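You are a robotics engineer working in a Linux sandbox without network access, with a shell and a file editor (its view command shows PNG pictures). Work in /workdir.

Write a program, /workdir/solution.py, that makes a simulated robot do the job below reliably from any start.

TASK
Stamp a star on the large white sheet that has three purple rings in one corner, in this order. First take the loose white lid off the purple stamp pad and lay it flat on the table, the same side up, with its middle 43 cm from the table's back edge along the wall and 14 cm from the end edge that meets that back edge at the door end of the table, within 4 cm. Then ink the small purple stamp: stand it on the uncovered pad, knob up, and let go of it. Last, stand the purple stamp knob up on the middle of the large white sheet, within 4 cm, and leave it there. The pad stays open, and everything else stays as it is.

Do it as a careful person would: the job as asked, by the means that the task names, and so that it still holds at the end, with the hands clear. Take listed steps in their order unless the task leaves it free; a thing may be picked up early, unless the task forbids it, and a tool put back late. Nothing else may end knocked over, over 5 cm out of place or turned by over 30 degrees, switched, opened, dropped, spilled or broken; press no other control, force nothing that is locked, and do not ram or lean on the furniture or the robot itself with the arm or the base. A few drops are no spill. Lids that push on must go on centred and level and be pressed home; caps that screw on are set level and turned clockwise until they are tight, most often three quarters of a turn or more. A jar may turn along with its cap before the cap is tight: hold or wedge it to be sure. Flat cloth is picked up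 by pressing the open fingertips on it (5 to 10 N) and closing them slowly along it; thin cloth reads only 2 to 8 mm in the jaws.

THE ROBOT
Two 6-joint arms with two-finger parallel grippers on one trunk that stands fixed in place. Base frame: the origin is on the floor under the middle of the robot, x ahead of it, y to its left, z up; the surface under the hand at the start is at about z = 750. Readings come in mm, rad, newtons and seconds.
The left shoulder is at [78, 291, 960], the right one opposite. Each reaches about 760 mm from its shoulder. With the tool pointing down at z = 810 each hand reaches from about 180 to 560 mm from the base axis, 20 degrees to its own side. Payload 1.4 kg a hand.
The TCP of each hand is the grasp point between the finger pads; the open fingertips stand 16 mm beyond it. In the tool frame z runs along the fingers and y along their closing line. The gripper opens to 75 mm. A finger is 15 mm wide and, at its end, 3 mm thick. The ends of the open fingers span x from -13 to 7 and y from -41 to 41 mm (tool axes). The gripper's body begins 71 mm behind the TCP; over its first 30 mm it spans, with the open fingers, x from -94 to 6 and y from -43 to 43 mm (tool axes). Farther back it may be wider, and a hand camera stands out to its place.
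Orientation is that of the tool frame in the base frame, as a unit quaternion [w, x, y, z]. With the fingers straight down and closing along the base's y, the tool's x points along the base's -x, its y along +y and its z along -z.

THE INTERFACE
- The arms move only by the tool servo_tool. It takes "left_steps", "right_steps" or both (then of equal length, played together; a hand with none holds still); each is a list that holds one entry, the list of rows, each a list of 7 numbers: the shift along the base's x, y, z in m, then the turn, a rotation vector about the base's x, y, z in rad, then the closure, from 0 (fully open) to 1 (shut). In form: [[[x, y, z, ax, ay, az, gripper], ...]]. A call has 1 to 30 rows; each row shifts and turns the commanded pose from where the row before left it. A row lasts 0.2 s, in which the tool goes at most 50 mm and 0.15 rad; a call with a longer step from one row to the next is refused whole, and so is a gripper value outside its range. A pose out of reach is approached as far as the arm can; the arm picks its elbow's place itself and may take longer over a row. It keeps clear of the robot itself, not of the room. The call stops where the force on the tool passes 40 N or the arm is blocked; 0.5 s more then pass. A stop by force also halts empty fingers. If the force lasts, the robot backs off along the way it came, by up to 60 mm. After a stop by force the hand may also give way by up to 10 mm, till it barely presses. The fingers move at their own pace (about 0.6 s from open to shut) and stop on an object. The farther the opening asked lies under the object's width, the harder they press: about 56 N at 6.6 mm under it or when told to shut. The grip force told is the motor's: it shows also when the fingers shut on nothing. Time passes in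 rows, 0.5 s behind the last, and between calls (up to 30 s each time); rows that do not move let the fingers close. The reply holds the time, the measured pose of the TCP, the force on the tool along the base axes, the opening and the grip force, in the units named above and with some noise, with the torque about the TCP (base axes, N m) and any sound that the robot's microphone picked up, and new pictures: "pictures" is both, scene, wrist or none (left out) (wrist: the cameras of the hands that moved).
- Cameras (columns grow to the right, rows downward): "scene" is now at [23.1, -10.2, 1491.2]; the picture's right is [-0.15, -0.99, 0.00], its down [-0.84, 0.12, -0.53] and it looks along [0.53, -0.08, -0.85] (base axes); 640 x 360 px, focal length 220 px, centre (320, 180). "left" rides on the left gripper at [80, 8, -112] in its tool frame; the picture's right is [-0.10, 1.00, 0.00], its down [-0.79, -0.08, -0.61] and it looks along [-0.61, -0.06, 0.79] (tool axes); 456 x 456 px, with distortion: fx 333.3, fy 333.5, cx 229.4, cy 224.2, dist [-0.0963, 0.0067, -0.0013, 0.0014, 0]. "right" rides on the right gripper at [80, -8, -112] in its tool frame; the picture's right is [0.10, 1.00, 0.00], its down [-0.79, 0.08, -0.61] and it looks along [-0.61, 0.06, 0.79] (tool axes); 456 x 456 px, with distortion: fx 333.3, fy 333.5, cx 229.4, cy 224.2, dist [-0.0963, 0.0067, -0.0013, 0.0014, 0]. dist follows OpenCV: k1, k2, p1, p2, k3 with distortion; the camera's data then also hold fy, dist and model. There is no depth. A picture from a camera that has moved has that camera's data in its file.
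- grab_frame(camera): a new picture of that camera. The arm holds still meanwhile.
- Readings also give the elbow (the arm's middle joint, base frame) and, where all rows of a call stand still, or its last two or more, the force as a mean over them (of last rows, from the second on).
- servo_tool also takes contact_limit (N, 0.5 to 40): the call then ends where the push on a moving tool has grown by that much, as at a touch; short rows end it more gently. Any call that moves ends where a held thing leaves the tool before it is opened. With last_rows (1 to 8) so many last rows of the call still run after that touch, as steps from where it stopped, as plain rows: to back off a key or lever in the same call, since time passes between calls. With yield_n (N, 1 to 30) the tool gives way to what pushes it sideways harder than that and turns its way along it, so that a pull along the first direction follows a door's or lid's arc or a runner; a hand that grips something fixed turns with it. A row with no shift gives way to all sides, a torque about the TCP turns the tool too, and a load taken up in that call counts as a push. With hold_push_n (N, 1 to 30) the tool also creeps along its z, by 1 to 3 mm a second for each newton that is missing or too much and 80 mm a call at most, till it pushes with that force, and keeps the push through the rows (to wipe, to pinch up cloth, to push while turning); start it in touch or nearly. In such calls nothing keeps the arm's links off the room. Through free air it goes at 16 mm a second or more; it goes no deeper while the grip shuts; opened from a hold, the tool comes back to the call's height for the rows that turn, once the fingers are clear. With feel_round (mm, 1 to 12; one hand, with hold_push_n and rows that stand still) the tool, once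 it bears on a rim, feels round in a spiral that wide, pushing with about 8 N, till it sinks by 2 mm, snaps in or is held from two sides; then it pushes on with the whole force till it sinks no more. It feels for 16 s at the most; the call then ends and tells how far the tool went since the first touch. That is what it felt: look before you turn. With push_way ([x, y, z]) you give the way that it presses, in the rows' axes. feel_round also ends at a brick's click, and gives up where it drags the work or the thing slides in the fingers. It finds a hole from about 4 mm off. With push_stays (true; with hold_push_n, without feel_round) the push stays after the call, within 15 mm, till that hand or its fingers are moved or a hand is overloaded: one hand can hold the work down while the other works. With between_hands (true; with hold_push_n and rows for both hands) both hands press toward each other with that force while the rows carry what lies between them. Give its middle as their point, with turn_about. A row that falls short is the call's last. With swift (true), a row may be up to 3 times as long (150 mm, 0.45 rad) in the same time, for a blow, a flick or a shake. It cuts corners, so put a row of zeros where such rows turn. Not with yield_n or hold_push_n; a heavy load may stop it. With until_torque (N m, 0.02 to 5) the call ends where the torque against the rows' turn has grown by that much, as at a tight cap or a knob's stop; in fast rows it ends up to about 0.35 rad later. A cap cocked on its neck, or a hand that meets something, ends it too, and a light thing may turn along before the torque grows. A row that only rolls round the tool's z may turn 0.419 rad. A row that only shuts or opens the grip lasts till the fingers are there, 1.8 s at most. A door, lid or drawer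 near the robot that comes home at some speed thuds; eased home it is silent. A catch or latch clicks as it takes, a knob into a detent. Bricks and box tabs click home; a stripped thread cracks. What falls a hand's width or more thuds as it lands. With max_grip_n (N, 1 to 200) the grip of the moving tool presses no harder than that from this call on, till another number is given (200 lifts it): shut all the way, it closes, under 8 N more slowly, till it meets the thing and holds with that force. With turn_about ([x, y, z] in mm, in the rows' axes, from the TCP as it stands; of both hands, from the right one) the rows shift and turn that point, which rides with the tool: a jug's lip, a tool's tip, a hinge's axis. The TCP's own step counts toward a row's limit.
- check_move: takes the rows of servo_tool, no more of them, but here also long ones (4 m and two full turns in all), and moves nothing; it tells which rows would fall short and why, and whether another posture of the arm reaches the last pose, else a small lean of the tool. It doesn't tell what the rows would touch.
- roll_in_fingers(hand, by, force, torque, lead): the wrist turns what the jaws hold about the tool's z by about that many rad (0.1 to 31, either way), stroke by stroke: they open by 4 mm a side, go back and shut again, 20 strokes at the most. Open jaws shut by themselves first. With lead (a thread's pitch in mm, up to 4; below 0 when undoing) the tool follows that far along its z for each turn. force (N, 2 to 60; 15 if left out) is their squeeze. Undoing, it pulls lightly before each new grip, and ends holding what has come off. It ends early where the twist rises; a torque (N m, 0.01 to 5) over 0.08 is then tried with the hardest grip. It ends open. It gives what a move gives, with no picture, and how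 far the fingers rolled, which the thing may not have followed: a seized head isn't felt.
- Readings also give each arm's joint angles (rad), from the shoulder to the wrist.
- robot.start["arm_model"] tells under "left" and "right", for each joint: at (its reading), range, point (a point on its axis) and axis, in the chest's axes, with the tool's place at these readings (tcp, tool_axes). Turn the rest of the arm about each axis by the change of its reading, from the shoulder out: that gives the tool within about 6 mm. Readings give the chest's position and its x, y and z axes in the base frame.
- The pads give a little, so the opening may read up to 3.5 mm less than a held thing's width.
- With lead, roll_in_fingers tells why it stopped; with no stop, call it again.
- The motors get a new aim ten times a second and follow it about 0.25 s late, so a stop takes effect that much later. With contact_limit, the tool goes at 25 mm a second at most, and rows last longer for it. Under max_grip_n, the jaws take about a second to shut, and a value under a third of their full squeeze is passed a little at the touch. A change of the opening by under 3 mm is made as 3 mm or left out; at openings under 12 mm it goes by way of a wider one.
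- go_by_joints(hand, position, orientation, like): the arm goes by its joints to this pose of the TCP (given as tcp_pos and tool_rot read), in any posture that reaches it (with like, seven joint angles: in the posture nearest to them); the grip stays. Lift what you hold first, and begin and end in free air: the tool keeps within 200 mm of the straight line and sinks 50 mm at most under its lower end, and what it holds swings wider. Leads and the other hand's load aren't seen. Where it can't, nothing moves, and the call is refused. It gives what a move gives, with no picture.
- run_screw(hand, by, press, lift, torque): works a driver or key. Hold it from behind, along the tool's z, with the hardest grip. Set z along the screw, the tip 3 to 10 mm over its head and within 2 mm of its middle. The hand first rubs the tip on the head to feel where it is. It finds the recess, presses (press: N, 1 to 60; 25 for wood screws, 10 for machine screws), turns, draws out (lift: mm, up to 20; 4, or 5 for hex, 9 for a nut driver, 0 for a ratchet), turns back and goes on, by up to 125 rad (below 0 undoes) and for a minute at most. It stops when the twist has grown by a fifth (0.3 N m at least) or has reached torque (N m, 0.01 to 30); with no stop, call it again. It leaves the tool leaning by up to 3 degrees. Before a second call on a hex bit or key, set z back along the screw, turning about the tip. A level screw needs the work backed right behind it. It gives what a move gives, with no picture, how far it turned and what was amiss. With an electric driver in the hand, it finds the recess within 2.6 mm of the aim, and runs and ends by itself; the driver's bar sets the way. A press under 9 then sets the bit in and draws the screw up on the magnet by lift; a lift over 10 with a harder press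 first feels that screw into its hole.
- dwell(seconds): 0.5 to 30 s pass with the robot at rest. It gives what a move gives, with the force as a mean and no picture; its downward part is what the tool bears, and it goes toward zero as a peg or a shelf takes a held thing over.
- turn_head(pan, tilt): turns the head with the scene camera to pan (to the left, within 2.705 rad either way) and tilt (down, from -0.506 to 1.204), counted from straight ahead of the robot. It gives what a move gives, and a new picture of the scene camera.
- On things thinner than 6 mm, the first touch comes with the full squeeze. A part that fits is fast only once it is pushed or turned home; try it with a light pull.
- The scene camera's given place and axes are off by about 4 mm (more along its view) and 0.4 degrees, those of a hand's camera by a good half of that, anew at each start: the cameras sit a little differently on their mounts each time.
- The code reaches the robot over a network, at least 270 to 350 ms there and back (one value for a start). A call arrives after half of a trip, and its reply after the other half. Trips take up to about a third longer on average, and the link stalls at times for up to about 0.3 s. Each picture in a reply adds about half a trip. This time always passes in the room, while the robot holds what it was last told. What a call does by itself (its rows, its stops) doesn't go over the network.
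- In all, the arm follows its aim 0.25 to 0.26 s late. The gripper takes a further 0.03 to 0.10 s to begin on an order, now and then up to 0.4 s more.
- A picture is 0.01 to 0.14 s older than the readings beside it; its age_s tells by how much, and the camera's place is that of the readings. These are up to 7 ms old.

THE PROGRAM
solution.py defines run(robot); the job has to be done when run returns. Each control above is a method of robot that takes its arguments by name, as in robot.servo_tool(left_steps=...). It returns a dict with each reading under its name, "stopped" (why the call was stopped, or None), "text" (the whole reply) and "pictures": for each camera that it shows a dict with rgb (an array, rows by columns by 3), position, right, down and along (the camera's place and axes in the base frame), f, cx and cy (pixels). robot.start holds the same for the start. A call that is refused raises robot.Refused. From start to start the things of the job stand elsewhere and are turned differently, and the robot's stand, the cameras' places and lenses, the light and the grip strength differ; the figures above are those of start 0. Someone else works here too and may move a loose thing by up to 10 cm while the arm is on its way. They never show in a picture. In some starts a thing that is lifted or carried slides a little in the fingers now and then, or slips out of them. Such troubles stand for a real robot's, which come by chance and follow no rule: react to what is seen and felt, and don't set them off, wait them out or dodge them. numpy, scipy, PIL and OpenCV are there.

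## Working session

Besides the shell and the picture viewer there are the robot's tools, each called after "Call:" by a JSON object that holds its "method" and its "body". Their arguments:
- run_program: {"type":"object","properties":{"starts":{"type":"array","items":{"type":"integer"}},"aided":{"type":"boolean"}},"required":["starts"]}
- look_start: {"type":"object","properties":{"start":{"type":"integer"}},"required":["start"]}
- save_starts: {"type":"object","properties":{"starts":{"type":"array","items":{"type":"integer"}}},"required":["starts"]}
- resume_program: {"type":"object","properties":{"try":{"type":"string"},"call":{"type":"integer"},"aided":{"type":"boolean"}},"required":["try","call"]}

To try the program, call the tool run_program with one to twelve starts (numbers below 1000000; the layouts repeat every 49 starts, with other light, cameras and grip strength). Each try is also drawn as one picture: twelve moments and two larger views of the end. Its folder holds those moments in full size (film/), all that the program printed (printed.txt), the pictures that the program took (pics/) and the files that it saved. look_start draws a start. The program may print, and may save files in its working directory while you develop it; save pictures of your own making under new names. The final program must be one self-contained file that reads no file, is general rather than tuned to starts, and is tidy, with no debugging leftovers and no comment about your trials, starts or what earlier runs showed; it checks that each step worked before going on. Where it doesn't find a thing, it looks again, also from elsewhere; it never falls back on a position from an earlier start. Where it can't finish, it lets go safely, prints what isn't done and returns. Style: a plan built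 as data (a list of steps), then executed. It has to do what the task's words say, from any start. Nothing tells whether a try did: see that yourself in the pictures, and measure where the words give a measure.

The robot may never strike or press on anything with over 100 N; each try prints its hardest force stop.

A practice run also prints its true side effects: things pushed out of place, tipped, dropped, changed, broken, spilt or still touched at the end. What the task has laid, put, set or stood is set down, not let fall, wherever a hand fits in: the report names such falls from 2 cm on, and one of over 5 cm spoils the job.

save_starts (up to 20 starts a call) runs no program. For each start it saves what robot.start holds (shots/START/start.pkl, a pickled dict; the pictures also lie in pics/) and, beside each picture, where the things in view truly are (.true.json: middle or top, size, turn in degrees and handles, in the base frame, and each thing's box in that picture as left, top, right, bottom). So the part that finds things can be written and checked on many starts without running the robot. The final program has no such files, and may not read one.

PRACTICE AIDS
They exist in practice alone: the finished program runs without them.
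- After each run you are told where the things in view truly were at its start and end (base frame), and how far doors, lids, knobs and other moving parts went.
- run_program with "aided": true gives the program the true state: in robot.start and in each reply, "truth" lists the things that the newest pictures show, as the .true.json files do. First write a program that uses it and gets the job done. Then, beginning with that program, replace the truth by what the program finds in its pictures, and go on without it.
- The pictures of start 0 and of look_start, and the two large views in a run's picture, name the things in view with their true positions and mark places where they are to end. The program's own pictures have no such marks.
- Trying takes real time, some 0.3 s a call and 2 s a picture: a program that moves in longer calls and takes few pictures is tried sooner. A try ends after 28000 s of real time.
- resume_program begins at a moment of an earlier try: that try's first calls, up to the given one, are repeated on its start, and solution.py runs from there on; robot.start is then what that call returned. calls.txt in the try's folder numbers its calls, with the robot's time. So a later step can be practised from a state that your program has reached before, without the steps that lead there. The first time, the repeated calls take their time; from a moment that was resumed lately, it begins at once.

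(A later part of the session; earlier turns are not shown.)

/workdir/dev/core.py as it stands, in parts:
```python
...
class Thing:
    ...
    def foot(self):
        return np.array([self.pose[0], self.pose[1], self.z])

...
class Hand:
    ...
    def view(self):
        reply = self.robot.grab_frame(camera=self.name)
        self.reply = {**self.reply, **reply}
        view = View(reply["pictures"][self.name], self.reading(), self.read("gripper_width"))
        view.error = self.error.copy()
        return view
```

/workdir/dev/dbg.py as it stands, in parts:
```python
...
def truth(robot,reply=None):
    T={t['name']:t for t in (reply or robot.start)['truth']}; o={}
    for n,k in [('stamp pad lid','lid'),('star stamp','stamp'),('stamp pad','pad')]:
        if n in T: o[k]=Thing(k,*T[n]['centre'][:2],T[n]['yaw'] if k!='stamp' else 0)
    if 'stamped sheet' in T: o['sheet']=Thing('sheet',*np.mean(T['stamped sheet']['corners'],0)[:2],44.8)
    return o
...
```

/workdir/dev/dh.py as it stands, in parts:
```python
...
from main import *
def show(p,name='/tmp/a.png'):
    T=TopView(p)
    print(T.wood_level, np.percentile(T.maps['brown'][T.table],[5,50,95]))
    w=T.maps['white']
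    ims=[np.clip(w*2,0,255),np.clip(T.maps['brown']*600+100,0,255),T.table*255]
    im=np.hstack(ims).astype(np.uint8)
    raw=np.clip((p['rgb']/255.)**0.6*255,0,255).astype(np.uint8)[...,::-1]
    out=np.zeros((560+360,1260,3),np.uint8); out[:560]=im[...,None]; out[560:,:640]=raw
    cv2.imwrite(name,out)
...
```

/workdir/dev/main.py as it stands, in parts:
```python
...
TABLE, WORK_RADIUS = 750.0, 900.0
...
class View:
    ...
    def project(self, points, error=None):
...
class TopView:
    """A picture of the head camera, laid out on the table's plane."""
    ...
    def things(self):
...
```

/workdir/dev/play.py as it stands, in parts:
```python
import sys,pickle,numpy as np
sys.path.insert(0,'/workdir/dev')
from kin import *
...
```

View /workdir/runs/012_start1/film.png

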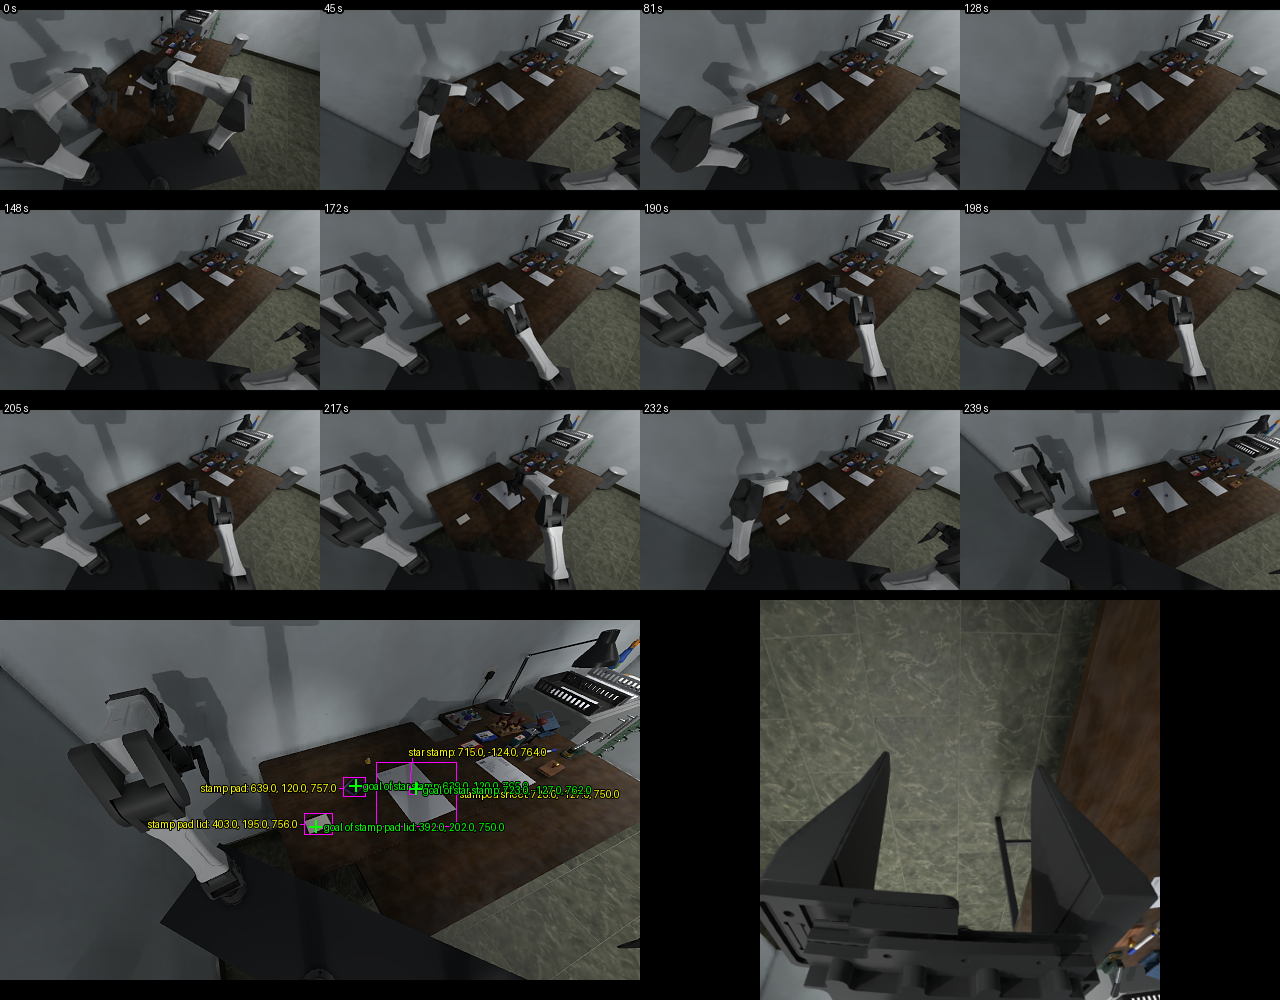

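```bash
cd /workdir && cat > dev/heads.py <<'EOF'
"""all head pictures with truth: (tag, picture, truth)"""
import pickle, glob, json, os
def heads(runs=True, shots=True):
    out=[]
    if runs:
        for f in sorted(glob.glob('/workdir/runs/*/log.pkl')):
            try: L=pickle.load(open(f,'rb'))
            except Exception: continue
            for l in L:
                if isinstance(l,dict) and l['kind']=='head' and 'truth' in l['reply']:
                    out.append((f.split('/')[-2]+f"#{l['n']}", l['reply']['pictures']['scene'], l['reply']['truth']))
    if shots:
        for d in sorted(glob.glob('/workdir/shots/*'),key=lambda d:int(d.split('/')[-1])):
            s=pickle.load(open(d+'/start.pkl','rb'))
            t=json.load(open(glob.glob(d+'/pics/*scene*.true.json')[0]))
            out.append(('s'+d.split('/')[-1], s['pictures']['scene'], t if isinstance(t,list) else t.get('things',t)))
    return out
def true(truth,name):
    return next((t for t in truth if t['name']==name),None)
EOF
python3 - <<'EOF'
import sys; sys.path.insert(0,'/workdir/dev')
from heads import *
from main import *
H=heads()
print(len(H)); print([t['name'] for t in H[0][2]], H[-1][2] if not isinstance(H[-1][2],list) else [t['name'] for t in H[-1][2]])
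tiles=[]
for tag,p,tr in H:
    if tag[0]=='s': continue
    T=TopView(p); th=T.things(); s=true(tr,'star stamp')
    print(tag, s and s['centre'], th.get('stamp') and th['stamp'].foot.round(), round(T.wood_level))
    v=T.view; c=v.project(np.array([640.,0,750])).astype(int)
    crop=p['rgb'][c[1]-40:c[1]+40,c[0]-60:c[0]+60]
    crop=cv2.resize((np.clip(crop/255.,0,1)**0.6*255).astype(np.uint8),None,fx=3.5,fy=3.5,interpolation=cv2.INTER_CUBIC)[...,::-1].copy()
    cv2.putText(crop,tag,(3,12),0,0.45,(0,255,255)); tiles.append(crop)
while len(tiles)%3: tiles.append(tiles[0]*0)
cv2.imwrite('/tmp/a.png',np.vstack([np.hstack(tiles[i:i+3]) for i in range(0,len(tiles),3)][-4:]))
EOF
```

```text
75
['stamp pad lid', 'door end table area', 'star stamp', 'stamp pad', 'stamped sheet'] ['stamp pad lid', 'door end table area', 'star stamp', 'stamp pad', 'stamped sheet']
008_start0#4 [540.0, -13.0, 763.0] [545.  -5. 750.] 24
008_start0#4 [540.0, -13.0, 763.0] [545.  -5. 750.] 24
009_start0#4 [540.0, -13.0, 763.0] [544.  -5. 750.] 24
010_start0#4 [540.0, -13.0, 763.0] [545.  -5. 750.] 24
010_start0#46 [540.0, -13.0, 763.0] [544.  -6. 750.] 23
010_start0#47 [540.0, -13.0, 763.0] [544.  -5. 750.] 24
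010_start0#117 [600.0, 85.0, 775.0] [613.  93. 750.] 24
010_start0#118 [600.0, 85.0, 775.0] [614.  94. 750.] 23
010_start0#174 [686.0, -142.0, 764.0] [ 694. -133.  750.] 24
010_start0#175 [686.0, -142.0, 764.0] [ 694. -132.  750.] 24
010_start0#217 [684.0, -170.0, 764.0] [594. 126. 750.] 23
010_start0#218 [684.0, -170.0, 764.0] [ 692. -162.  750.] 23
011_start1#4 [602.0, 35.0, 763.0] [601.  41. 750.] 20
011_start1#39 [602.0, 35.0, 763.0] [601.  41. 750.] 20
011_start1#40 [602.0, 35.0, 763.0] [601.  41. 750.] 20
011_start1#71 [603.0, 35.0, 763.0] [603.  41. 750.] 20
011_start1#80 [539.0, 99.0, 763.0] [538. 105. 750.] 20
011_start1#144 [632.0, 121.0, 775.0] [641. 129. 750.] 20
011_start1#145 [632.0, 121.0, 775.0] [640. 129. 750.] 20
011_start1#176 [631.0, 120.0, 775.0] [641. 128. 750.] 20
011_start1#203 [633.0, 121.0, 775.0] [643. 130. 750.] 20
011_start1#245 [632.0, 128.0, 775.0] [641. 135. 750.] 20
011_start1#246 [632.0, 128.0, 775.0] [642. 136. 750.] 20
012_start0#4 [540.0, -13.0, 763.0] [545.  -6. 750.] 24
012_start0#39 [540.0, -13.0, 763.0] [545.  -7. 750.] 24
012_start0#56 [541.0, -12.0, 763.0] [544.  -4. 750.] 23
012_start0#74 [541.0, -12.0, 763.0] [547.  -5. 750.] 24
012_start0#103 [584.0, 87.0, 775.0] [598.  95. 750.] 24
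012_start0#135 [674.0, -157.0, 764.0] [567.  92. 750.] 24
012_start0#141 [674.0, -157.0, 764.0] [ 682. -149.  750.] 24
012_start1#4 [602.0, 35.0, 763.0] [601.  42. 750.] 20
012_start1#42 [602.0, 35.0, 763.0] [601.  42. 750.] 20
012_start1#72 [616.0, 123.0, 775.0] [623. 131. 750.] 20
012_start1#106 [715.0, -124.0, 764.0] [602. 146. 750.] 20
012_start1#112 [715.0, -124.0, 764.0] [ 710. -115.  750.] 20
```

View /tmp/a.png

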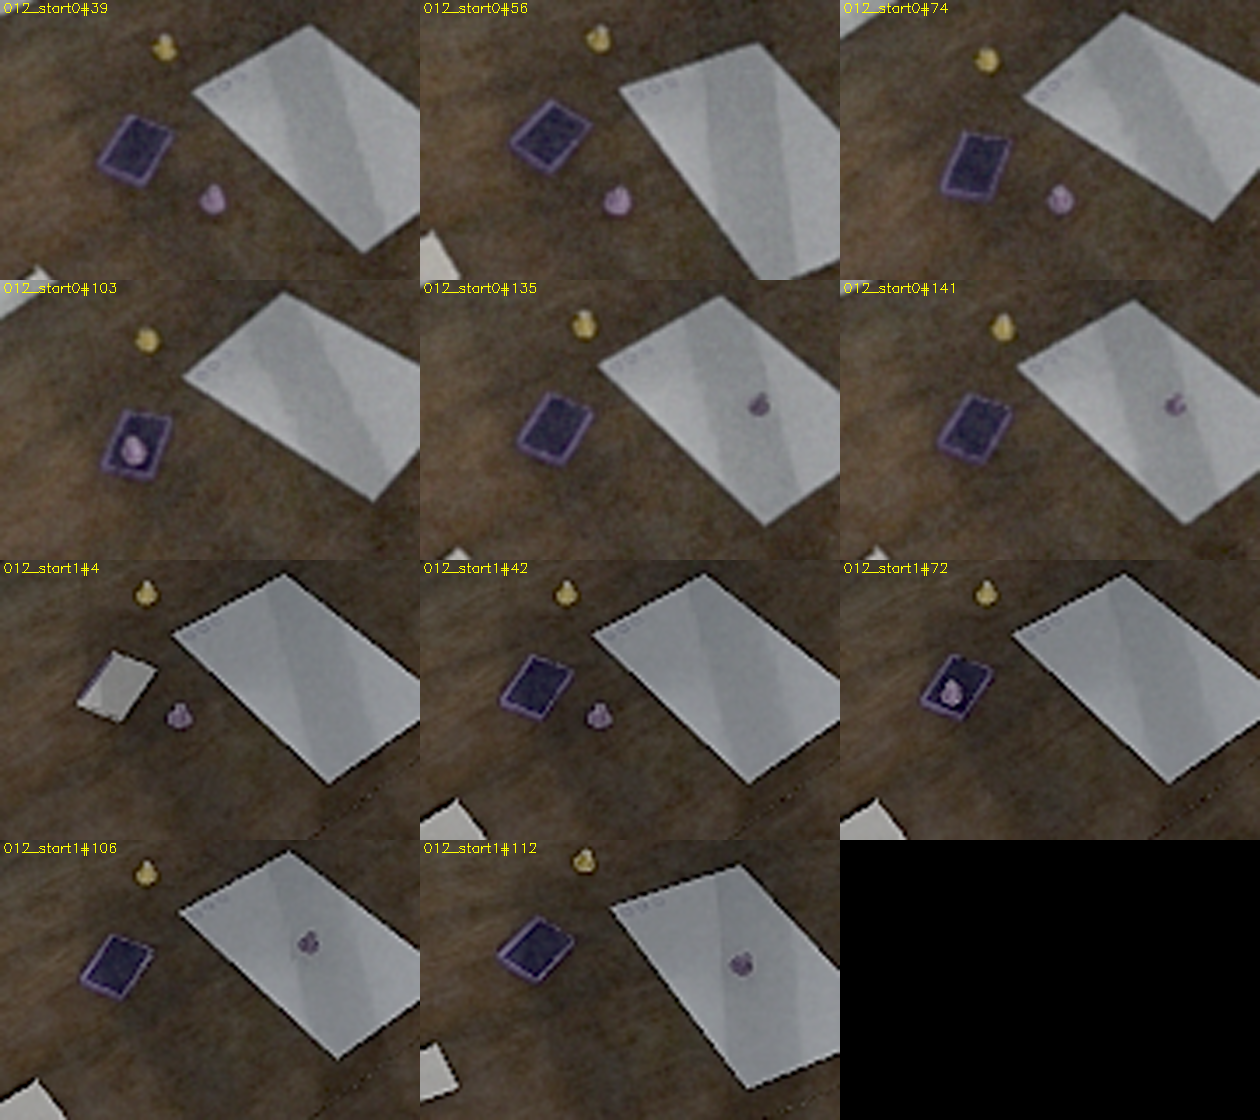

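```bash
cd /workdir && cat > /tmp/t1.py <<'EOF'
import sys; sys.path.insert(0,'/workdir/dev')
from heads import *
from main import *
from scipy import ndimage as ni
H=heads()
def variants(T,p):
    v=T.view
    rgb=p['rgb'].reshape(-1,3).astype(float); grey=np.median(rgb[rgb.sum(1) > np.percentile(rgb.sum(1), 80)], 0)
    r,g,b=cv2.split(cv2.GaussianBlur((p['rgb']*(grey.mean()/grey)).astype(np.float32),(0,0),0.8))
    w=(r+g+b)/3; uv=v.project(T.points)
    def top(m): return map_coordinates(m,[uv[...,1],uv[...,0]],order=1,mode='nearest')*T.seen
    area=T.table*(np.linalg.norm(T.points[...,:2],axis=2)<WORK_RADIUS)
    mag=np.minimum(r-g,b-g)
    out={}
    L=top(v.maps['lilac'])
    G=lambda m,s: cv2.GaussianBlur(m.astype(np.float32),(0,0),s)
    disc=lambda n: cv2.getStructuringElement(cv2.MORPH_ELLIPSE,(n,n))
    op=lambda m,n: cv2.morphologyEx(m.astype(np.float32),cv2.MORPH_OPEN,disc(n))
    out['old']=G(L,2.5)
    M=top(np.clip(4*mag,0,r))
    out['M']=G(M,2.5)
    out['Mop7']=G(op(M,7),2.5)
    out['Mop9']=G(op(G(M,1),9),2.5)
    out['Mdog']=G(M,2.5)-G(M,8)
    M2=top(np.clip(4*mag-0.1*w,0,None))
    out['M2op9']=G(op(G(M2,1),9),2.5)
    M3=top(np.clip(4*mag,0,2*g))
    out['M3op9']=G(op(G(M3,1),9),2.5)
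    M4=top(np.clip(4*np.minimum(1.5*(r-g),b-g),0,r))
    out['M4op9']=G(op(G(M4,1),9),2.5)
    M5=top(np.clip(4*mag,0,g))
    out['M5op9']=G(op(G(M5,1),9),2.5)
    return {k:m*area/T.wood_level for k,m in out.items()}
res={}
for tag,p,tr in H:
    s=true(tr,'star stamp')
    if not s: continue
    try: T=TopView(p)
    except Failed: continue
    c=np.array(s['centre']); eye=T.view.origin; q=eye+(c-eye)*(eye[2]-750)/(eye[2]-c[2])
    near=np.linalg.norm(T.points-q,axis=2)<25
    V=variants(T,p); row=''
    for k,m in V.items():
        a,b=m[near].max(),m[~(np.linalg.norm(T.points-q,axis=2)<35)].max(); res.setdefault(k,[]).append((a,b)); row+=f' {k} {a:.2f}/{b:.2f}'
    print(tag.ljust(15),row)
EOF
python3 /tmp/t1.py
```

```text
008_start0#4     old 2.13/0.50 M 2.56/0.85 Mop7 2.26/0.44 Mop9 1.83/0.43 Mdog 1.85/0.61 M2op9 1.71/0.13 M3op9 1.89/0.43 M4op9 1.83/0.47 M5op9 1.43/0.43
008_start0#4     old 2.13/0.50 M 2.56/0.85 Mop7 2.26/0.44 Mop9 1.83/0.43 Mdog 1.85/0.61 M2op9 1.71/0.13 M3op9 1.89/0.43 M4op9 1.83/0.47 M5op9 1.43/0.43
009_start0#4     old 2.51/0.50 M 3.04/0.83 Mop7 2.68/0.50 Mop9 2.05/0.49 Mdog 2.21/0.61 M2op9 1.94/0.13 M3op9 2.14/0.49 M4op9 2.05/0.51 M5op9 1.72/0.49
010_start0#4     old 2.31/0.55 M 2.78/0.90 Mop7 2.39/0.50 Mop9 1.80/0.48 Mdog 2.04/0.65 M2op9 1.70/0.16 M3op9 1.88/0.48 M4op9 1.80/0.53 M5op9 1.58/0.48
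010_start0#46    old 2.24/1.08 M 2.78/1.24 Mop7 2.42/0.91 Mop9 1.96/0.74 Mdog 2.02/0.69 M2op9 1.74/0.74 M3op9 1.96/0.79 M4op9 1.96/0.79 M5op9 1.69/0.59
010_start0#47    old 2.19/1.11 M 2.67/1.31 Mop7 2.35/0.97 Mop9 1.77/0.80 Mdog 1.96/0.71 M2op9 1.65/0.71 M3op9 1.83/0.81 M4op9 1.77/0.86 M5op9 1.57/0.68
010_start0#117   old 1.83/0.91 M 2.30/1.08 Mop7 2.05/0.85 Mop9 1.75/0.84 Mdog 1.17/0.55 M2op9 1.65/0.80 M3op9 1.81/0.89 M4op9 1.94/0.91 M5op9 1.50/0.69
010_start0#118   old 2.06/0.97 M 2.48/1.16 Mop7 2.21/0.88 Mop9 1.90/0.71 Mdog 1.31/0.59 M2op9 1.76/0.67 M3op9 1.96/0.76 M4op9 1.92/0.86 M5op9 1.42/0.62
010_start0#174   old 0.98/0.97 M 1.45/1.09 Mop7 1.32/0.87 Mop9 1.11/0.65 Mdog 0.89/0.63 M2op9 0.84/0.59 M3op9 1.11/0.67 M4op9 1.43/0.77 M5op9 1.11/0.60
010_start0#175   old 1.14/0.89 M 1.61/1.13 Mop7 1.40/0.86 Mop9 1.11/0.70 Mdog 1.03/0.66 M2op9 0.85/0.61 M3op9 1.11/0.70 M4op9 1.57/0.81 M5op9 1.11/0.63
010_start0#217   old 0.81/0.93 M 1.26/1.20 Mop7 1.02/0.83 Mop9 0.82/0.63 Mdog 0.74/0.69 M2op9 0.53/0.55 M3op9 0.82/0.64 M4op9 1.10/0.81 M5op9 0.82/0.59
010_start0#218   old 0.92/0.91 M 1.38/1.15 Mop7 1.13/0.90 Mop9 0.93/0.68 Mdog 0.76/0.62 M2op9 0.67/0.61 M3op9 0.93/0.69 M4op9 1.15/0.74 M5op9 0.92/0.56
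011_start1#4     old 1.86/0.45 M 2.37/0.83 Mop7 2.09/0.35 Mop9 1.63/0.33 Mdog 1.72/0.62 M2op9 1.43/0.09 M3op9 1.63/0.33 M4op9 1.66/0.46 M5op9 1.54/0.33
011_start1#39    old 1.90/0.99 M 2.41/1.26 Mop7 2.17/0.85 Mop9 1.70/0.69 Mdog 1.73/0.70 M2op9 1.51/0.59 M3op9 1.70/0.70 M4op9 1.80/0.87 M5op9 1.56/0.66
011_start1#40    old 1.96/1.07 M 2.43/1.36 Mop7 2.15/0.99 Mop9 1.64/0.78 Mdog 1.76/0.78 M2op9 1.47/0.69 M3op9 1.65/0.79 M4op9 1.74/0.87 M5op9 1.52/0.70
011_start1#71    old 1.85/1.08 M 2.28/1.32 Mop7 2.08/0.97 Mop9 1.61/0.73 Mdog 1.66/0.77 M2op9 1.45/0.64 M3op9 1.63/0.74 M4op9 1.69/0.88 M5op9 1.45/0.66
011_start1#80    old 2.24/1.00 M 2.76/1.30 Mop7 2.40/0.97 Mop9 1.95/0.79 Mdog 2.01/0.74 M2op9 1.80/0.70 M3op9 2.00/0.80 M4op9 1.95/0.89 M5op9 1.55/0.69
011_start1#144   old 2.09/1.14 M 2.65/1.43 Mop7 2.24/0.97 Mop9 1.87/0.71 Mdog 1.52/0.77 M2op9 1.67/0.70 M3op9 1.87/0.76 M4op9 2.07/0.80 M5op9 1.60/0.61
011_start1#145   old 2.24/1.19 M 2.75/1.51 Mop7 2.34/1.12 Mop9 1.89/0.82 Mdog 1.60/0.82 M2op9 1.73/0.76 M3op9 1.92/0.86 M4op9 2.01/0.86 M5op9 1.51/0.65
011_start1#176   old 1.90/0.98 M 2.42/1.24 Mop7 2.07/0.83 Mop9 1.71/0.66 Mdog 1.38/0.67 M2op9 1.53/0.57 M3op9 1.71/0.66 M4op9 1.90/0.78 M5op9 1.47/0.60
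011_start1#203   old 1.88/1.14 M 2.37/1.41 Mop7 1.94/0.93 Mop9 1.54/0.62 Mdog 1.38/0.81 M2op9 1.37/0.59 M3op9 1.54/0.65 M4op9 1.75/0.74 M5op9 1.37/0.56
011_start1#245   old 2.81/0.97 M 3.55/1.29 Mop7 3.04/0.90 Mop9 2.44/0.77 Mdog 2.12/0.61 M2op9 2.19/0.71 M3op9 2.45/0.78 M4op9 2.68/0.96 M5op9 2.07/0.73
011_start1#246   old 2.69/1.07 M 3.45/1.33 Mop7 3.03/0.90 Mop9 2.41/0.86 Mdog 2.04/0.65 M2op9 2.17/0.76 M3op9 2.43/0.87 M4op9 2.74/0.97 M5op9 2.10/0.74
012_start0#4     old 2.34/0.43 M 2.80/0.74 Mop7 2.49/0.47 Mop9 1.95/0.43 Mdog 2.04/0.52 M2op9 1.73/0.11 M3op9 1.95/0.43 M4op9 1.96/0.55 M5op9 1.75/0.43
012_start0#39    old 2.37/1.06 M 2.88/1.26 Mop7 2.51/1.00 Mop9 2.12/0.81 Mdog 2.08/0.65 M2op9 1.91/0.71 M3op9 2.13/0.81 M4op9 2.13/0.85 M5op9 1.76/0.68
012_start0#56    old 2.36/0.96 M 2.94/1.14 Mop7 2.53/0.92 Mop9 2.21/0.72 Mdog 2.10/0.58 M2op9 2.01/0.63 M3op9 2.24/0.73 M4op9 2.21/0.85 M5op9 1.71/0.65
012_start0#74    old 2.13/1.07 M 2.63/1.30 Mop7 2.24/0.99 Mop9 1.83/0.69 Mdog 1.92/0.75 M2op9 1.64/0.61 M3op9 1.84/0.71 M4op9 1.84/0.78 M5op9 1.57/0.59
012_start0#103   old 2.47/0.97 M 3.03/1.21 Mop7 2.69/1.01 Mop9 2.14/0.99 Mdog 1.65/0.59 M2op9 2.05/0.89 M3op9 2.26/1.01 M4op9 2.23/1.10 M5op9 1.67/0.83
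012_start0#135   old 0.69/0.97 M 1.09/1.13 Mop7 0.97/0.85 Mop9 0.73/0.69 Mdog 0.76/0.64 M2op9 0.51/0.67 M3op9 0.73/0.75 M4op9 1.05/0.74 M5op9 0.73/0.55
012_start0#141   old 1.13/1.03 M 1.63/1.19 Mop7 1.32/0.88 Mop9 1.05/0.71 Mdog 1.05/0.66 M2op9 0.75/0.64 M3op9 1.05/0.72 M4op9 1.44/0.82 M5op9 1.05/0.61
012_start1#4     old 1.68/0.39 M 2.13/0.73 Mop7 1.98/0.36 Mop9 1.64/0.33 Mdog 1.54/0.50 M2op9 1.44/0.09 M3op9 1.64/0.33 M4op9 1.71/0.45 M5op9 1.49/0.33
012_start1#42    old 1.82/1.26 M 2.26/1.53 Mop7 2.08/1.13 Mop9 1.72/0.85 Mdog 1.62/0.92 M2op9 1.53/0.73 M3op9 1.73/0.85 M4op9 1.73/0.94 M5op9 1.50/0.72
012_start1#72    old 2.34/1.10 M 2.93/1.38 Mop7 2.58/1.06 Mop9 2.08/1.03 Mdog 1.67/0.58 M2op9 1.88/0.95 M3op9 2.10/1.07 M4op9 2.24/1.07 M5op9 1.71/0.81
012_start1#106   old 0.83/1.10 M 1.24/1.38 Mop7 1.06/1.08 Mop9 0.82/0.74 Mdog 0.88/0.79 M2op9 0.58/0.65 M3op9 0.82/0.75 M4op9 1.22/0.89 M5op9 0.82/0.66
012_start1#112   old 1.12/1.11 M 1.54/1.43 Mop7 1.28/1.03 Mop9 1.09/0.76 Mdog 0.94/0.84 M2op9 0.85/0.66 M3op9 1.09/0.76 M4op9 1.39/0.90 M5op9 1.07/0.71
s0               old 2.30/0.38 M 2.87/0.73 Mop7 2.52/0.32 Mop9 1.94/0.25 Mdog 2.08/0.50 M2op9 1.73/0.21 M3op9 1.96/0.25 M4op9 1.95/0.25 M5op9 1.77/0.25
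s1               old 2.63/0.35 M 3.32/0.74 Mop7 2.80/0.27 Mop9 2.11/0.14 Mdog 2.40/0.56 M2op9 1.90/0.07 M3op9 2.13/0.14 M4op9 2.19/0.15 M5op9 1.88/0.14
s2               old 1.13/0.01 M 1.48/0.16 Mop7 1.31/0.11 Mop9 1.14/0.10 Mdog 0.85/0.08 M2op9 1.02/0.02 M3op9 1.15/0.10 M4op9 1.25/0.12 M5op9 1.07/0.10
s3               old 0.69/0.40 M 0.97/0.73 Mop7 0.41/0.23 Mop9 0.23/0.11 Mdog 0.78/0.52 M2op9 0.17/0.06 M3op9 0.23/0.11 M4op9 0.27/0.12 M5op9 0.23/0.11
s4               old 1.12/0.21 M 1.44/0.39 Mop7 1.34/0.22 Mop9 1.16/0.13 Mdog 0.83/0.27 M2op9 1.04/0.10 M3op9 1.17/0.13 M4op9 1.23/0.14 M5op9 1.00/0.13
s5               old 2.56/0.32 M 3.22/0.57 Mop7 2.79/0.07 Mop9 2.26/0.06 Mdog 2.34/0.43 M2op9 2.02/0.05 M3op9 2.26/0.06 M4op9 2.26/0.06 M5op9 1.95/0.06
s6               old 1.43/0.61 M 1.84/0.97 Mop7 1.59/0.30 Mop9 1.20/0.16 Mdog 1.16/0.72 M2op9 1.06/0.08 M3op9 1.20/0.16 M4op9 1.23/0.21 M5op9 1.11/0.16
s7               old 2.09/0.35 M 2.49/0.64 Mop7 2.07/0.17 Mop9 1.78/0.10 Mdog 1.82/0.44 M2op9 1.63/0.06 M3op9 1.82/0.10 M4op9 1.82/0.10 M5op9 1.47/0.10
s8               old 2.58/0.47 M 3.24/0.80 Mop7 2.55/0.28 Mop9 2.15/0.15 Mdog 2.41/0.58 M2op9 1.94/0.12 M3op9 2.20/0.15 M4op9 2.16/0.15 M5op9 1.76/0.15
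s9               old 2.41/0.40 M 2.94/0.63 Mop7 2.41/0.17 Mop9 1.91/0.09 Mdog 2.17/0.44 M2op9 1.73/0.05 M3op9 1.94/0.09 M4op9 1.92/0.10 M5op9 1.64/0.09
s10              old 1.79/0.24 M 2.27/0.51 Mop7 2.04/0.15 Mop9 1.50/0.07 Mdog 1.71/0.36 M2op9 1.29/0.04 M3op9 1.50/0.07 M4op9 1.50/0.07 M5op9 1.46/0.07
s11              old 0.72/0.34 M 0.97/0.59 Mop7 0.89/0.18 Mop9 0.76/0.09 Mdog 0.59/0.39 M2op9 0.66/0.05 M3op9 0.76/0.09 M4op9 0.83/0.10 M5op9 0.75/0.09
s12              old 2.18/0.47 M 2.71/0.79 Mop7 2.44/0.24 Mop9 1.96/0.10 Mdog 1.99/0.56 M2op9 1.76/0.06 M3op9 1.96/0.10 M4op9 2.00/0.11 M5op9 1.63/0.10
s13              old 2.21/0.35 M 2.78/0.60 Mop7 2.18/0.11 Mop9 1.83/0.07 Mdog 2.04/0.44 M2op9 1.66/0.04 M3op9 1.85/0.07 M4op9 1.90/0.08 M5op9 1.52/0.07
s14              old 2.37/0.41 M 2.93/0.70 Mop7 2.60/0.27 Mop9 1.99/0.13 Mdog 2.09/0.50 M2op9 1.76/0.08 M3op9 1.99/0.13 M4op9 2.02/0.13 M5op9 1.84/0.13
s15              old 1.80/0.38 M 2.22/0.64 Mop7 1.92/0.09 Mop9 1.45/0.06 Mdog 1.65/0.47 M2op9 1.28/0.04 M3op9 1.45/0.06 M4op9 1.45/0.07 M5op9 1.31/0.06
s16              old 1.39/0.27 M 1.75/0.49 Mop7 1.39/0.27 Mop9 1.08/0.28 Mdog 1.14/0.34 M2op9 0.95/0.11 M3op9 1.08/0.28 M4op9 1.08/0.28 M5op9 0.95/0.28
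s17              old 0.00/0.59 M 0.00/0.93 Mop7 0.00/0.35 Mop9 0.00/0.17 Mdog -0.00/0.62 M2op9 0.00/0.12 M3op9 0.00/0.17 M4op9 0.00/0.19 M5op9 0.00/0.16
s18              old 0.00/0.45 M 0.01/0.75 Mop7 0.00/0.24 Mop9 0.00/0.11 Mdog -0.00/0.52 M2op9 0.00/0.06 M3op9 0.00/0.11 M4op9 0.00/0.12 M5op9 0.00/0.11
s19              old 2.21/0.25 M 2.71/0.42 Mop7 2.42/0.25 Mop9 1.94/0.17 Mdog 1.92/0.27 M2op9 1.72/0.14 M3op9 1.94/0.17 M4op9 1.94/0.17 M5op9 1.73/0.16
s20              old 1.62/0.29 M 2.13/0.64 Mop7 1.98/0.32 Mop9 1.59/0.28 Mdog 1.50/0.46 M2op9 1.38/0.24 M3op9 1.59/0.28 M4op9 1.67/0.28 M5op9 1.57/0.28
s21              old 2.32/0.53 M 2.87/0.71 Mop7 2.47/0.66 Mop9 2.09/0.63 Mdog 2.10/0.49 M2op9 1.89/0.55 M3op9 2.10/0.63 M4op9 2.10/0.63 M5op9 1.65/0.56
s22              old 0.61/0.36 M 0.83/0.72 Mop7 0.59/0.37 Mop9 0.43/0.17 Mdog 0.54/0.52 M2op9 0.34/0.06 M3op9 0.43/0.17 M4op9 0.56/0.23 M5op9 0.42/0.17
s23              old 2.03/0.28 M 2.52/0.56 Mop7 2.26/0.32 Mop9 1.74/0.31 Mdog 1.82/0.39 M2op9 1.52/0.25 M3op9 1.74/0.31 M4op9 1.74/0.31 M5op9 1.65/0.31
s24              old 2.33/0.46 M 2.94/0.83 Mop7 2.44/0.34 Mop9 1.86/0.17 Mdog 2.18/0.60 M2op9 1.65/0.10 M3op9 1.86/0.17 M4op9 1.93/0.18 M5op9 1.62/0.14
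s25              old 1.20/0.25 M 1.49/0.45 Mop7 1.03/0.12 Mop9 0.62/0.12 Mdog 1.11/0.33 M2op9 0.53/0.03 M3op9 0.62/0.12 M4op9 0.63/0.15 M5op9 0.61/0.12
s26              old 1.45/0.36 M 1.84/0.59 Mop7 1.56/0.19 Mop9 1.24/0.10 Mdog 1.17/0.43 M2op9 1.10/0.06 M3op9 1.24/0.10 M4op9 1.27/0.10 M5op9 1.08/0.09
s27              old 1.95/0.40 M 2.38/0.64 Mop7 1.68/0.17 Mop9 1.50/0.10 Mdog 1.79/0.43 M2op9 1.33/0.05 M3op9 1.50/0.10 M4op9 1.53/0.13 M5op9 1.20/0.10
s28              old 2.09/0.03 M 2.75/0.15 Mop7 2.48/0.10 Mop9 1.98/0.11 Mdog 2.03/0.10 M2op9 1.75/0.01 M3op9 1.99/0.11 M4op9 2.25/0.13 M5op9 1.85/0.11
s29              old 2.67/0.35 M 3.36/0.65 Mop7 2.96/0.39 Mop9 2.38/0.36 Mdog 2.38/0.45 M2op9 2.20/0.31 M3op9 2.43/0.36 M4op9 2.42/0.37 M5op9 1.90/0.34
s30              old 1.54/0.52 M 1.96/0.84 Mop7 1.35/0.25 Mop9 0.86/0.13 Mdog 1.44/0.59 M2op9 0.75/0.07 M3op9 0.86/0.13 M4op9 0.94/0.13 M5op9 0.79/0.13
s31              old 2.66/0.50 M 3.06/0.79 Mop7 2.49/0.24 Mop9 2.24/0.13 Mdog 2.19/0.57 M2op9 2.11/0.07 M3op9 2.34/0.13 M4op9 2.24/0.13 M5op9 1.66/0.13
s32              old 2.31/0.38 M 2.93/0.69 Mop7 2.54/0.22 Mop9 2.08/0.11 Mdog 2.18/0.48 M2op9 1.85/0.05 M3op9 2.08/0.11 M4op9 2.13/0.11 M5op9 1.79/0.11
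s33              old 1.34/0.41 M 1.76/0.73 Mop7 1.60/0.25 Mop9 1.38/0.14 Mdog 1.11/0.54 M2op9 1.20/0.08 M3op9 1.38/0.14 M4op9 1.39/0.15 M5op9 1.30/0.14
s34              old 1.11/0.41 M 1.45/0.79 Mop7 1.34/0.52 Mop9 1.21/0.30 Mdog 0.77/0.55 M2op9 1.06/0.14 M3op9 1.21/0.30 M4op9 1.31/0.31 M5op9 1.12/0.30
s35              old 1.20/0.98 M 1.56/1.28 Mop7 1.42/1.17 Mop9 1.26/1.06 Mdog 0.88/0.66 M2op9 1.12/0.93 M3op9 1.27/1.06 M4op9 1.29/1.07 M5op9 1.09/0.92
s36              old 1.25/0.40 M 1.60/0.70 Mop7 1.52/0.27 Mop9 1.33/0.25 Mdog 0.93/0.48 M2op9 1.18/0.18 M3op9 1.33/0.25 M4op9 1.43/0.29 M5op9 1.19/0.25
s37              old 2.05/0.29 M 2.53/0.50 Mop7 2.15/0.15 Mop9 1.71/0.09 Mdog 1.87/0.34 M2op9 1.52/0.04 M3op9 1.72/0.09 M4op9 1.71/0.11 M5op9 1.49/0.09
s38              old 1.08/0.36 M 1.38/0.64 Mop7 1.24/0.16 Mop9 1.08/0.09 Mdog 0.84/0.45 M2op9 0.95/0.06 M3op9 1.09/0.09 M4op9 1.10/0.09 M5op9 0.95/0.09
s39              old 2.00/0.47 M 2.50/0.70 Mop7 2.14/0.25 Mop9 1.73/0.13 Mdog 1.84/0.46 M2op9 1.53/0.11 M3op9 1.73/0.13 M4op9 1.81/0.14 M5op9 1.57/0.12
```

```bash
cd /workdir && cat > /tmp/t1.py <<'EOF'
import sys; sys.path.insert(0,'/workdir/dev')
from heads import *
from main import *
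H=heads()
def variants(T,p):
    v=T.view
    rgb=p['rgb'].reshape(-1,3).astype(float); grey=np.median(rgb[rgb.sum(1) > np.percentile(rgb.sum(1), 80)], 0)
    r,g,b=cv2.split(cv2.GaussianBlur((p['rgb']*(grey.mean()/grey)).astype(np.float32),(0,0),0.8))
    w=(r+g+b)/3; uv=v.project(T.points)
    def top(m): return map_coordinates(m,[uv[...,1],uv[...,0]],order=1,mode='nearest')*T.seen
    area=T.table*(np.linalg.norm(T.points[...,:2],axis=2)<WORK_RADIUS)
    out={}
    G=lambda m,s: cv2.GaussianBlur(m.astype(np.float32),(0,0),s)
    disc=lambda n: cv2.getStructuringElement(cv2.MORPH_ELLIPSE,(n,n))
    op=lambda m,n: cv2.morphologyEx(m.astype(np.float32),cv2.MORPH_OPEN,disc(n))
    M4=G(top(np.clip(4*np.minimum(1.5*(r-g),b-g),0,r)),1)
    out['a']=G(op(M4,9),2.5)
    out['b']=G(op(M4,9)-op(M4,19),2.5)
    out['c']=G(op(M4,7)-op(M4,17),2.5)
    out['d']=G(op(M4,9)-op(M4,15),2.5)
    M5=G(top(np.clip(4*np.minimum(2*(r-g),b-g),0,2*r)),1)
    out['e']=G(op(M5,9)-op(M5,19),2.5)
    M6=G(top(np.clip(4*np.minimum(2*(r-g),b-g),0,r)),1)
    out['f']=G(op(M6,9)-op(M6,19),2.5)
    M7=G(top(np.clip(4*np.minimum(2*(r-g),b-g),0,g)),1)
    out['g']=G(op(M7,9)-op(M7,19),2.5)
    return {k:m*area/T.wood_level for k,m in out.items()}
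for tag,p,tr in H:
    s=true(tr,'star stamp')
    if not s: continue
    try: T=TopView(p)
    except Failed: continue
    c=np.array(s['centre']); eye=T.view.origin; q=eye+(c-eye)*(eye[2]-750)/(eye[2]-c[2])
    near=np.linalg.norm(T.points-q,axis=2)<25
    V=variants(T,p); row=''
    for k,m in V.items():
        a,b=m[near].max(),m[~(np.linalg.norm(T.points-q,axis=2)<35)].max(); row+=f' {k} {a:.2f}/{b:.2f}'
    if tag[0]!='s' and (c[0]>660 or c[2]>770) or tag in('s5','s21','s35','s6','s34','s29'): print(tag.ljust(15),row)
EOF
python3 /tmp/t1.py
```

```text
010_start0#117   a 1.94/0.91 b 1.23/0.26 c 1.40/0.37 d 0.94/0.22 e 1.16/0.36 f 1.23/0.29 g 0.96/0.29
010_start0#118   a 1.92/0.86 b 1.19/0.36 c 1.44/0.44 d 0.99/0.26 e 1.19/0.37 f 1.19/0.36 g 0.89/0.36
010_start0#174   a 1.43/0.77 b 1.25/0.53 c 1.34/0.73 d 0.89/0.44 e 1.20/0.76 f 1.20/0.52 g 1.19/0.43
010_start0#175   a 1.57/0.81 b 1.30/0.56 c 1.44/0.75 d 1.06/0.48 e 1.34/0.91 f 1.33/0.52 g 1.25/0.45
010_start0#217   a 1.10/0.81 b 0.82/0.60 c 1.04/0.82 d 0.65/0.48 e 0.93/0.85 f 0.92/0.61 g 0.85/0.49
010_start0#218   a 1.15/0.74 b 0.79/0.54 c 0.94/0.72 d 0.60/0.50 e 0.97/0.93 f 0.96/0.53 g 0.93/0.40
011_start1#144   a 2.07/0.80 b 1.58/0.44 c 1.80/0.79 d 1.28/0.44 e 1.80/0.60 f 1.57/0.44 g 1.22/0.41
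011_start1#145   a 2.01/0.86 b 1.50/0.43 c 1.78/0.75 d 1.27/0.36 e 1.84/0.57 f 1.49/0.43 g 1.13/0.35
011_start1#176   a 1.90/0.78 b 1.40/0.34 c 1.65/0.67 d 1.14/0.34 e 1.92/0.50 f 1.39/0.32 g 1.07/0.29
011_start1#203   a 1.75/0.74 b 1.29/0.36 c 1.58/0.67 d 1.07/0.32 e 1.72/0.59 f 1.26/0.36 g 0.99/0.32
011_start1#245   a 2.68/0.96 b 2.07/0.49 c 2.55/0.52 d 1.79/0.28 e 2.58/0.63 f 2.07/0.49 g 1.60/0.42
011_start1#246   a 2.74/0.97 b 2.16/0.51 c 2.58/0.49 d 1.83/0.27 e 2.56/0.72 f 2.15/0.51 g 1.67/0.41
012_start0#103   a 2.23/1.10 b 1.49/0.39 c 1.95/0.46 d 1.28/0.31 e 1.72/0.53 f 1.49/0.39 g 1.12/0.31
012_start0#135   a 1.05/0.74 b 1.02/0.58 c 1.16/0.77 d 0.78/0.48 e 1.06/0.78 f 1.06/0.59 g 1.04/0.47
012_start0#141   a 1.44/0.82 b 1.27/0.61 c 1.42/0.76 d 0.93/0.55 e 1.26/0.95 f 1.25/0.60 g 1.23/0.43
012_start1#72    a 2.24/1.07 b 1.52/0.40 c 1.87/0.49 d 1.46/0.35 e 1.62/0.70 f 1.52/0.40 g 1.15/0.34
012_start1#106   a 1.22/0.89 b 1.18/0.73 c 1.37/0.91 d 0.93/0.51 e 1.48/1.08 f 1.42/0.71 g 1.33/0.54
012_start1#112   a 1.39/0.90 b 1.11/0.69 c 1.21/0.93 d 0.83/0.59 e 1.19/0.90 f 1.16/0.64 g 1.06/0.49
s5               a 2.26/0.06 b 2.25/0.06 c 2.62/0.19 d 1.94/0.06 e 2.25/0.06 f 2.25/0.06 g 1.94/0.06
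s6               a 1.23/0.21 b 1.22/0.15 c 1.54/0.46 d 1.08/0.14 e 1.30/0.16 f 1.22/0.16 g 1.10/0.16
s21              a 2.10/0.63 b 2.09/0.62 c 2.34/0.62 d 1.76/0.45 e 2.10/0.62 f 2.09/0.62 g 1.64/0.55
s29              a 2.42/0.37 b 2.39/0.36 c 2.75/0.39 d 1.88/0.26 e 2.71/0.36 f 2.39/0.36 g 1.86/0.33
s34              a 1.31/0.31 b 1.25/0.31 c 1.23/0.62 d 0.86/0.31 e 1.31/0.31 f 1.23/0.31 g 1.05/0.31
s35              a 1.29/1.07 b 1.28/1.06 c 1.37/1.13 d 1.01/0.82 e 1.37/1.13 f 1.28/1.06 g 1.08/0.90
```

```bash
cd /workdir && cat >> /tmp/t1.py <<'EOF'
tiles=[]
for tag,p,tr in H:
    if tag in('s21','s35','s29'):
        T=TopView(p); m=variants(T,p)['g']; s=true(tr,'star stamp'); c=np.array(s['centre'])
        m2=m*(np.linalg.norm(T.points-c,axis=2)>50); pk=T.points.reshape(-1,3)[m2.argmax()]; print(tag,c,pk)
        im=(np.clip(p['rgb']/255.,0,1)**0.6*255).astype(np.uint8)[...,::-1].copy()
        cv2.circle(im,tuple(T.view.project(pk).astype(int)),10,(0,255,0)); tiles.append(im)
cv2.imwrite('/tmp/a.png',np.hstack(tiles[:3]))
EOF
python3 /tmp/t1.py | tail -3
```

```text
s21 [590. -44. 763.] [625. 110. 750.]
s29 [547. -66. 763.] [595.  -72.5 750. ]
s35 [635. -18. 763.] [652.5 120.  750. ]
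```

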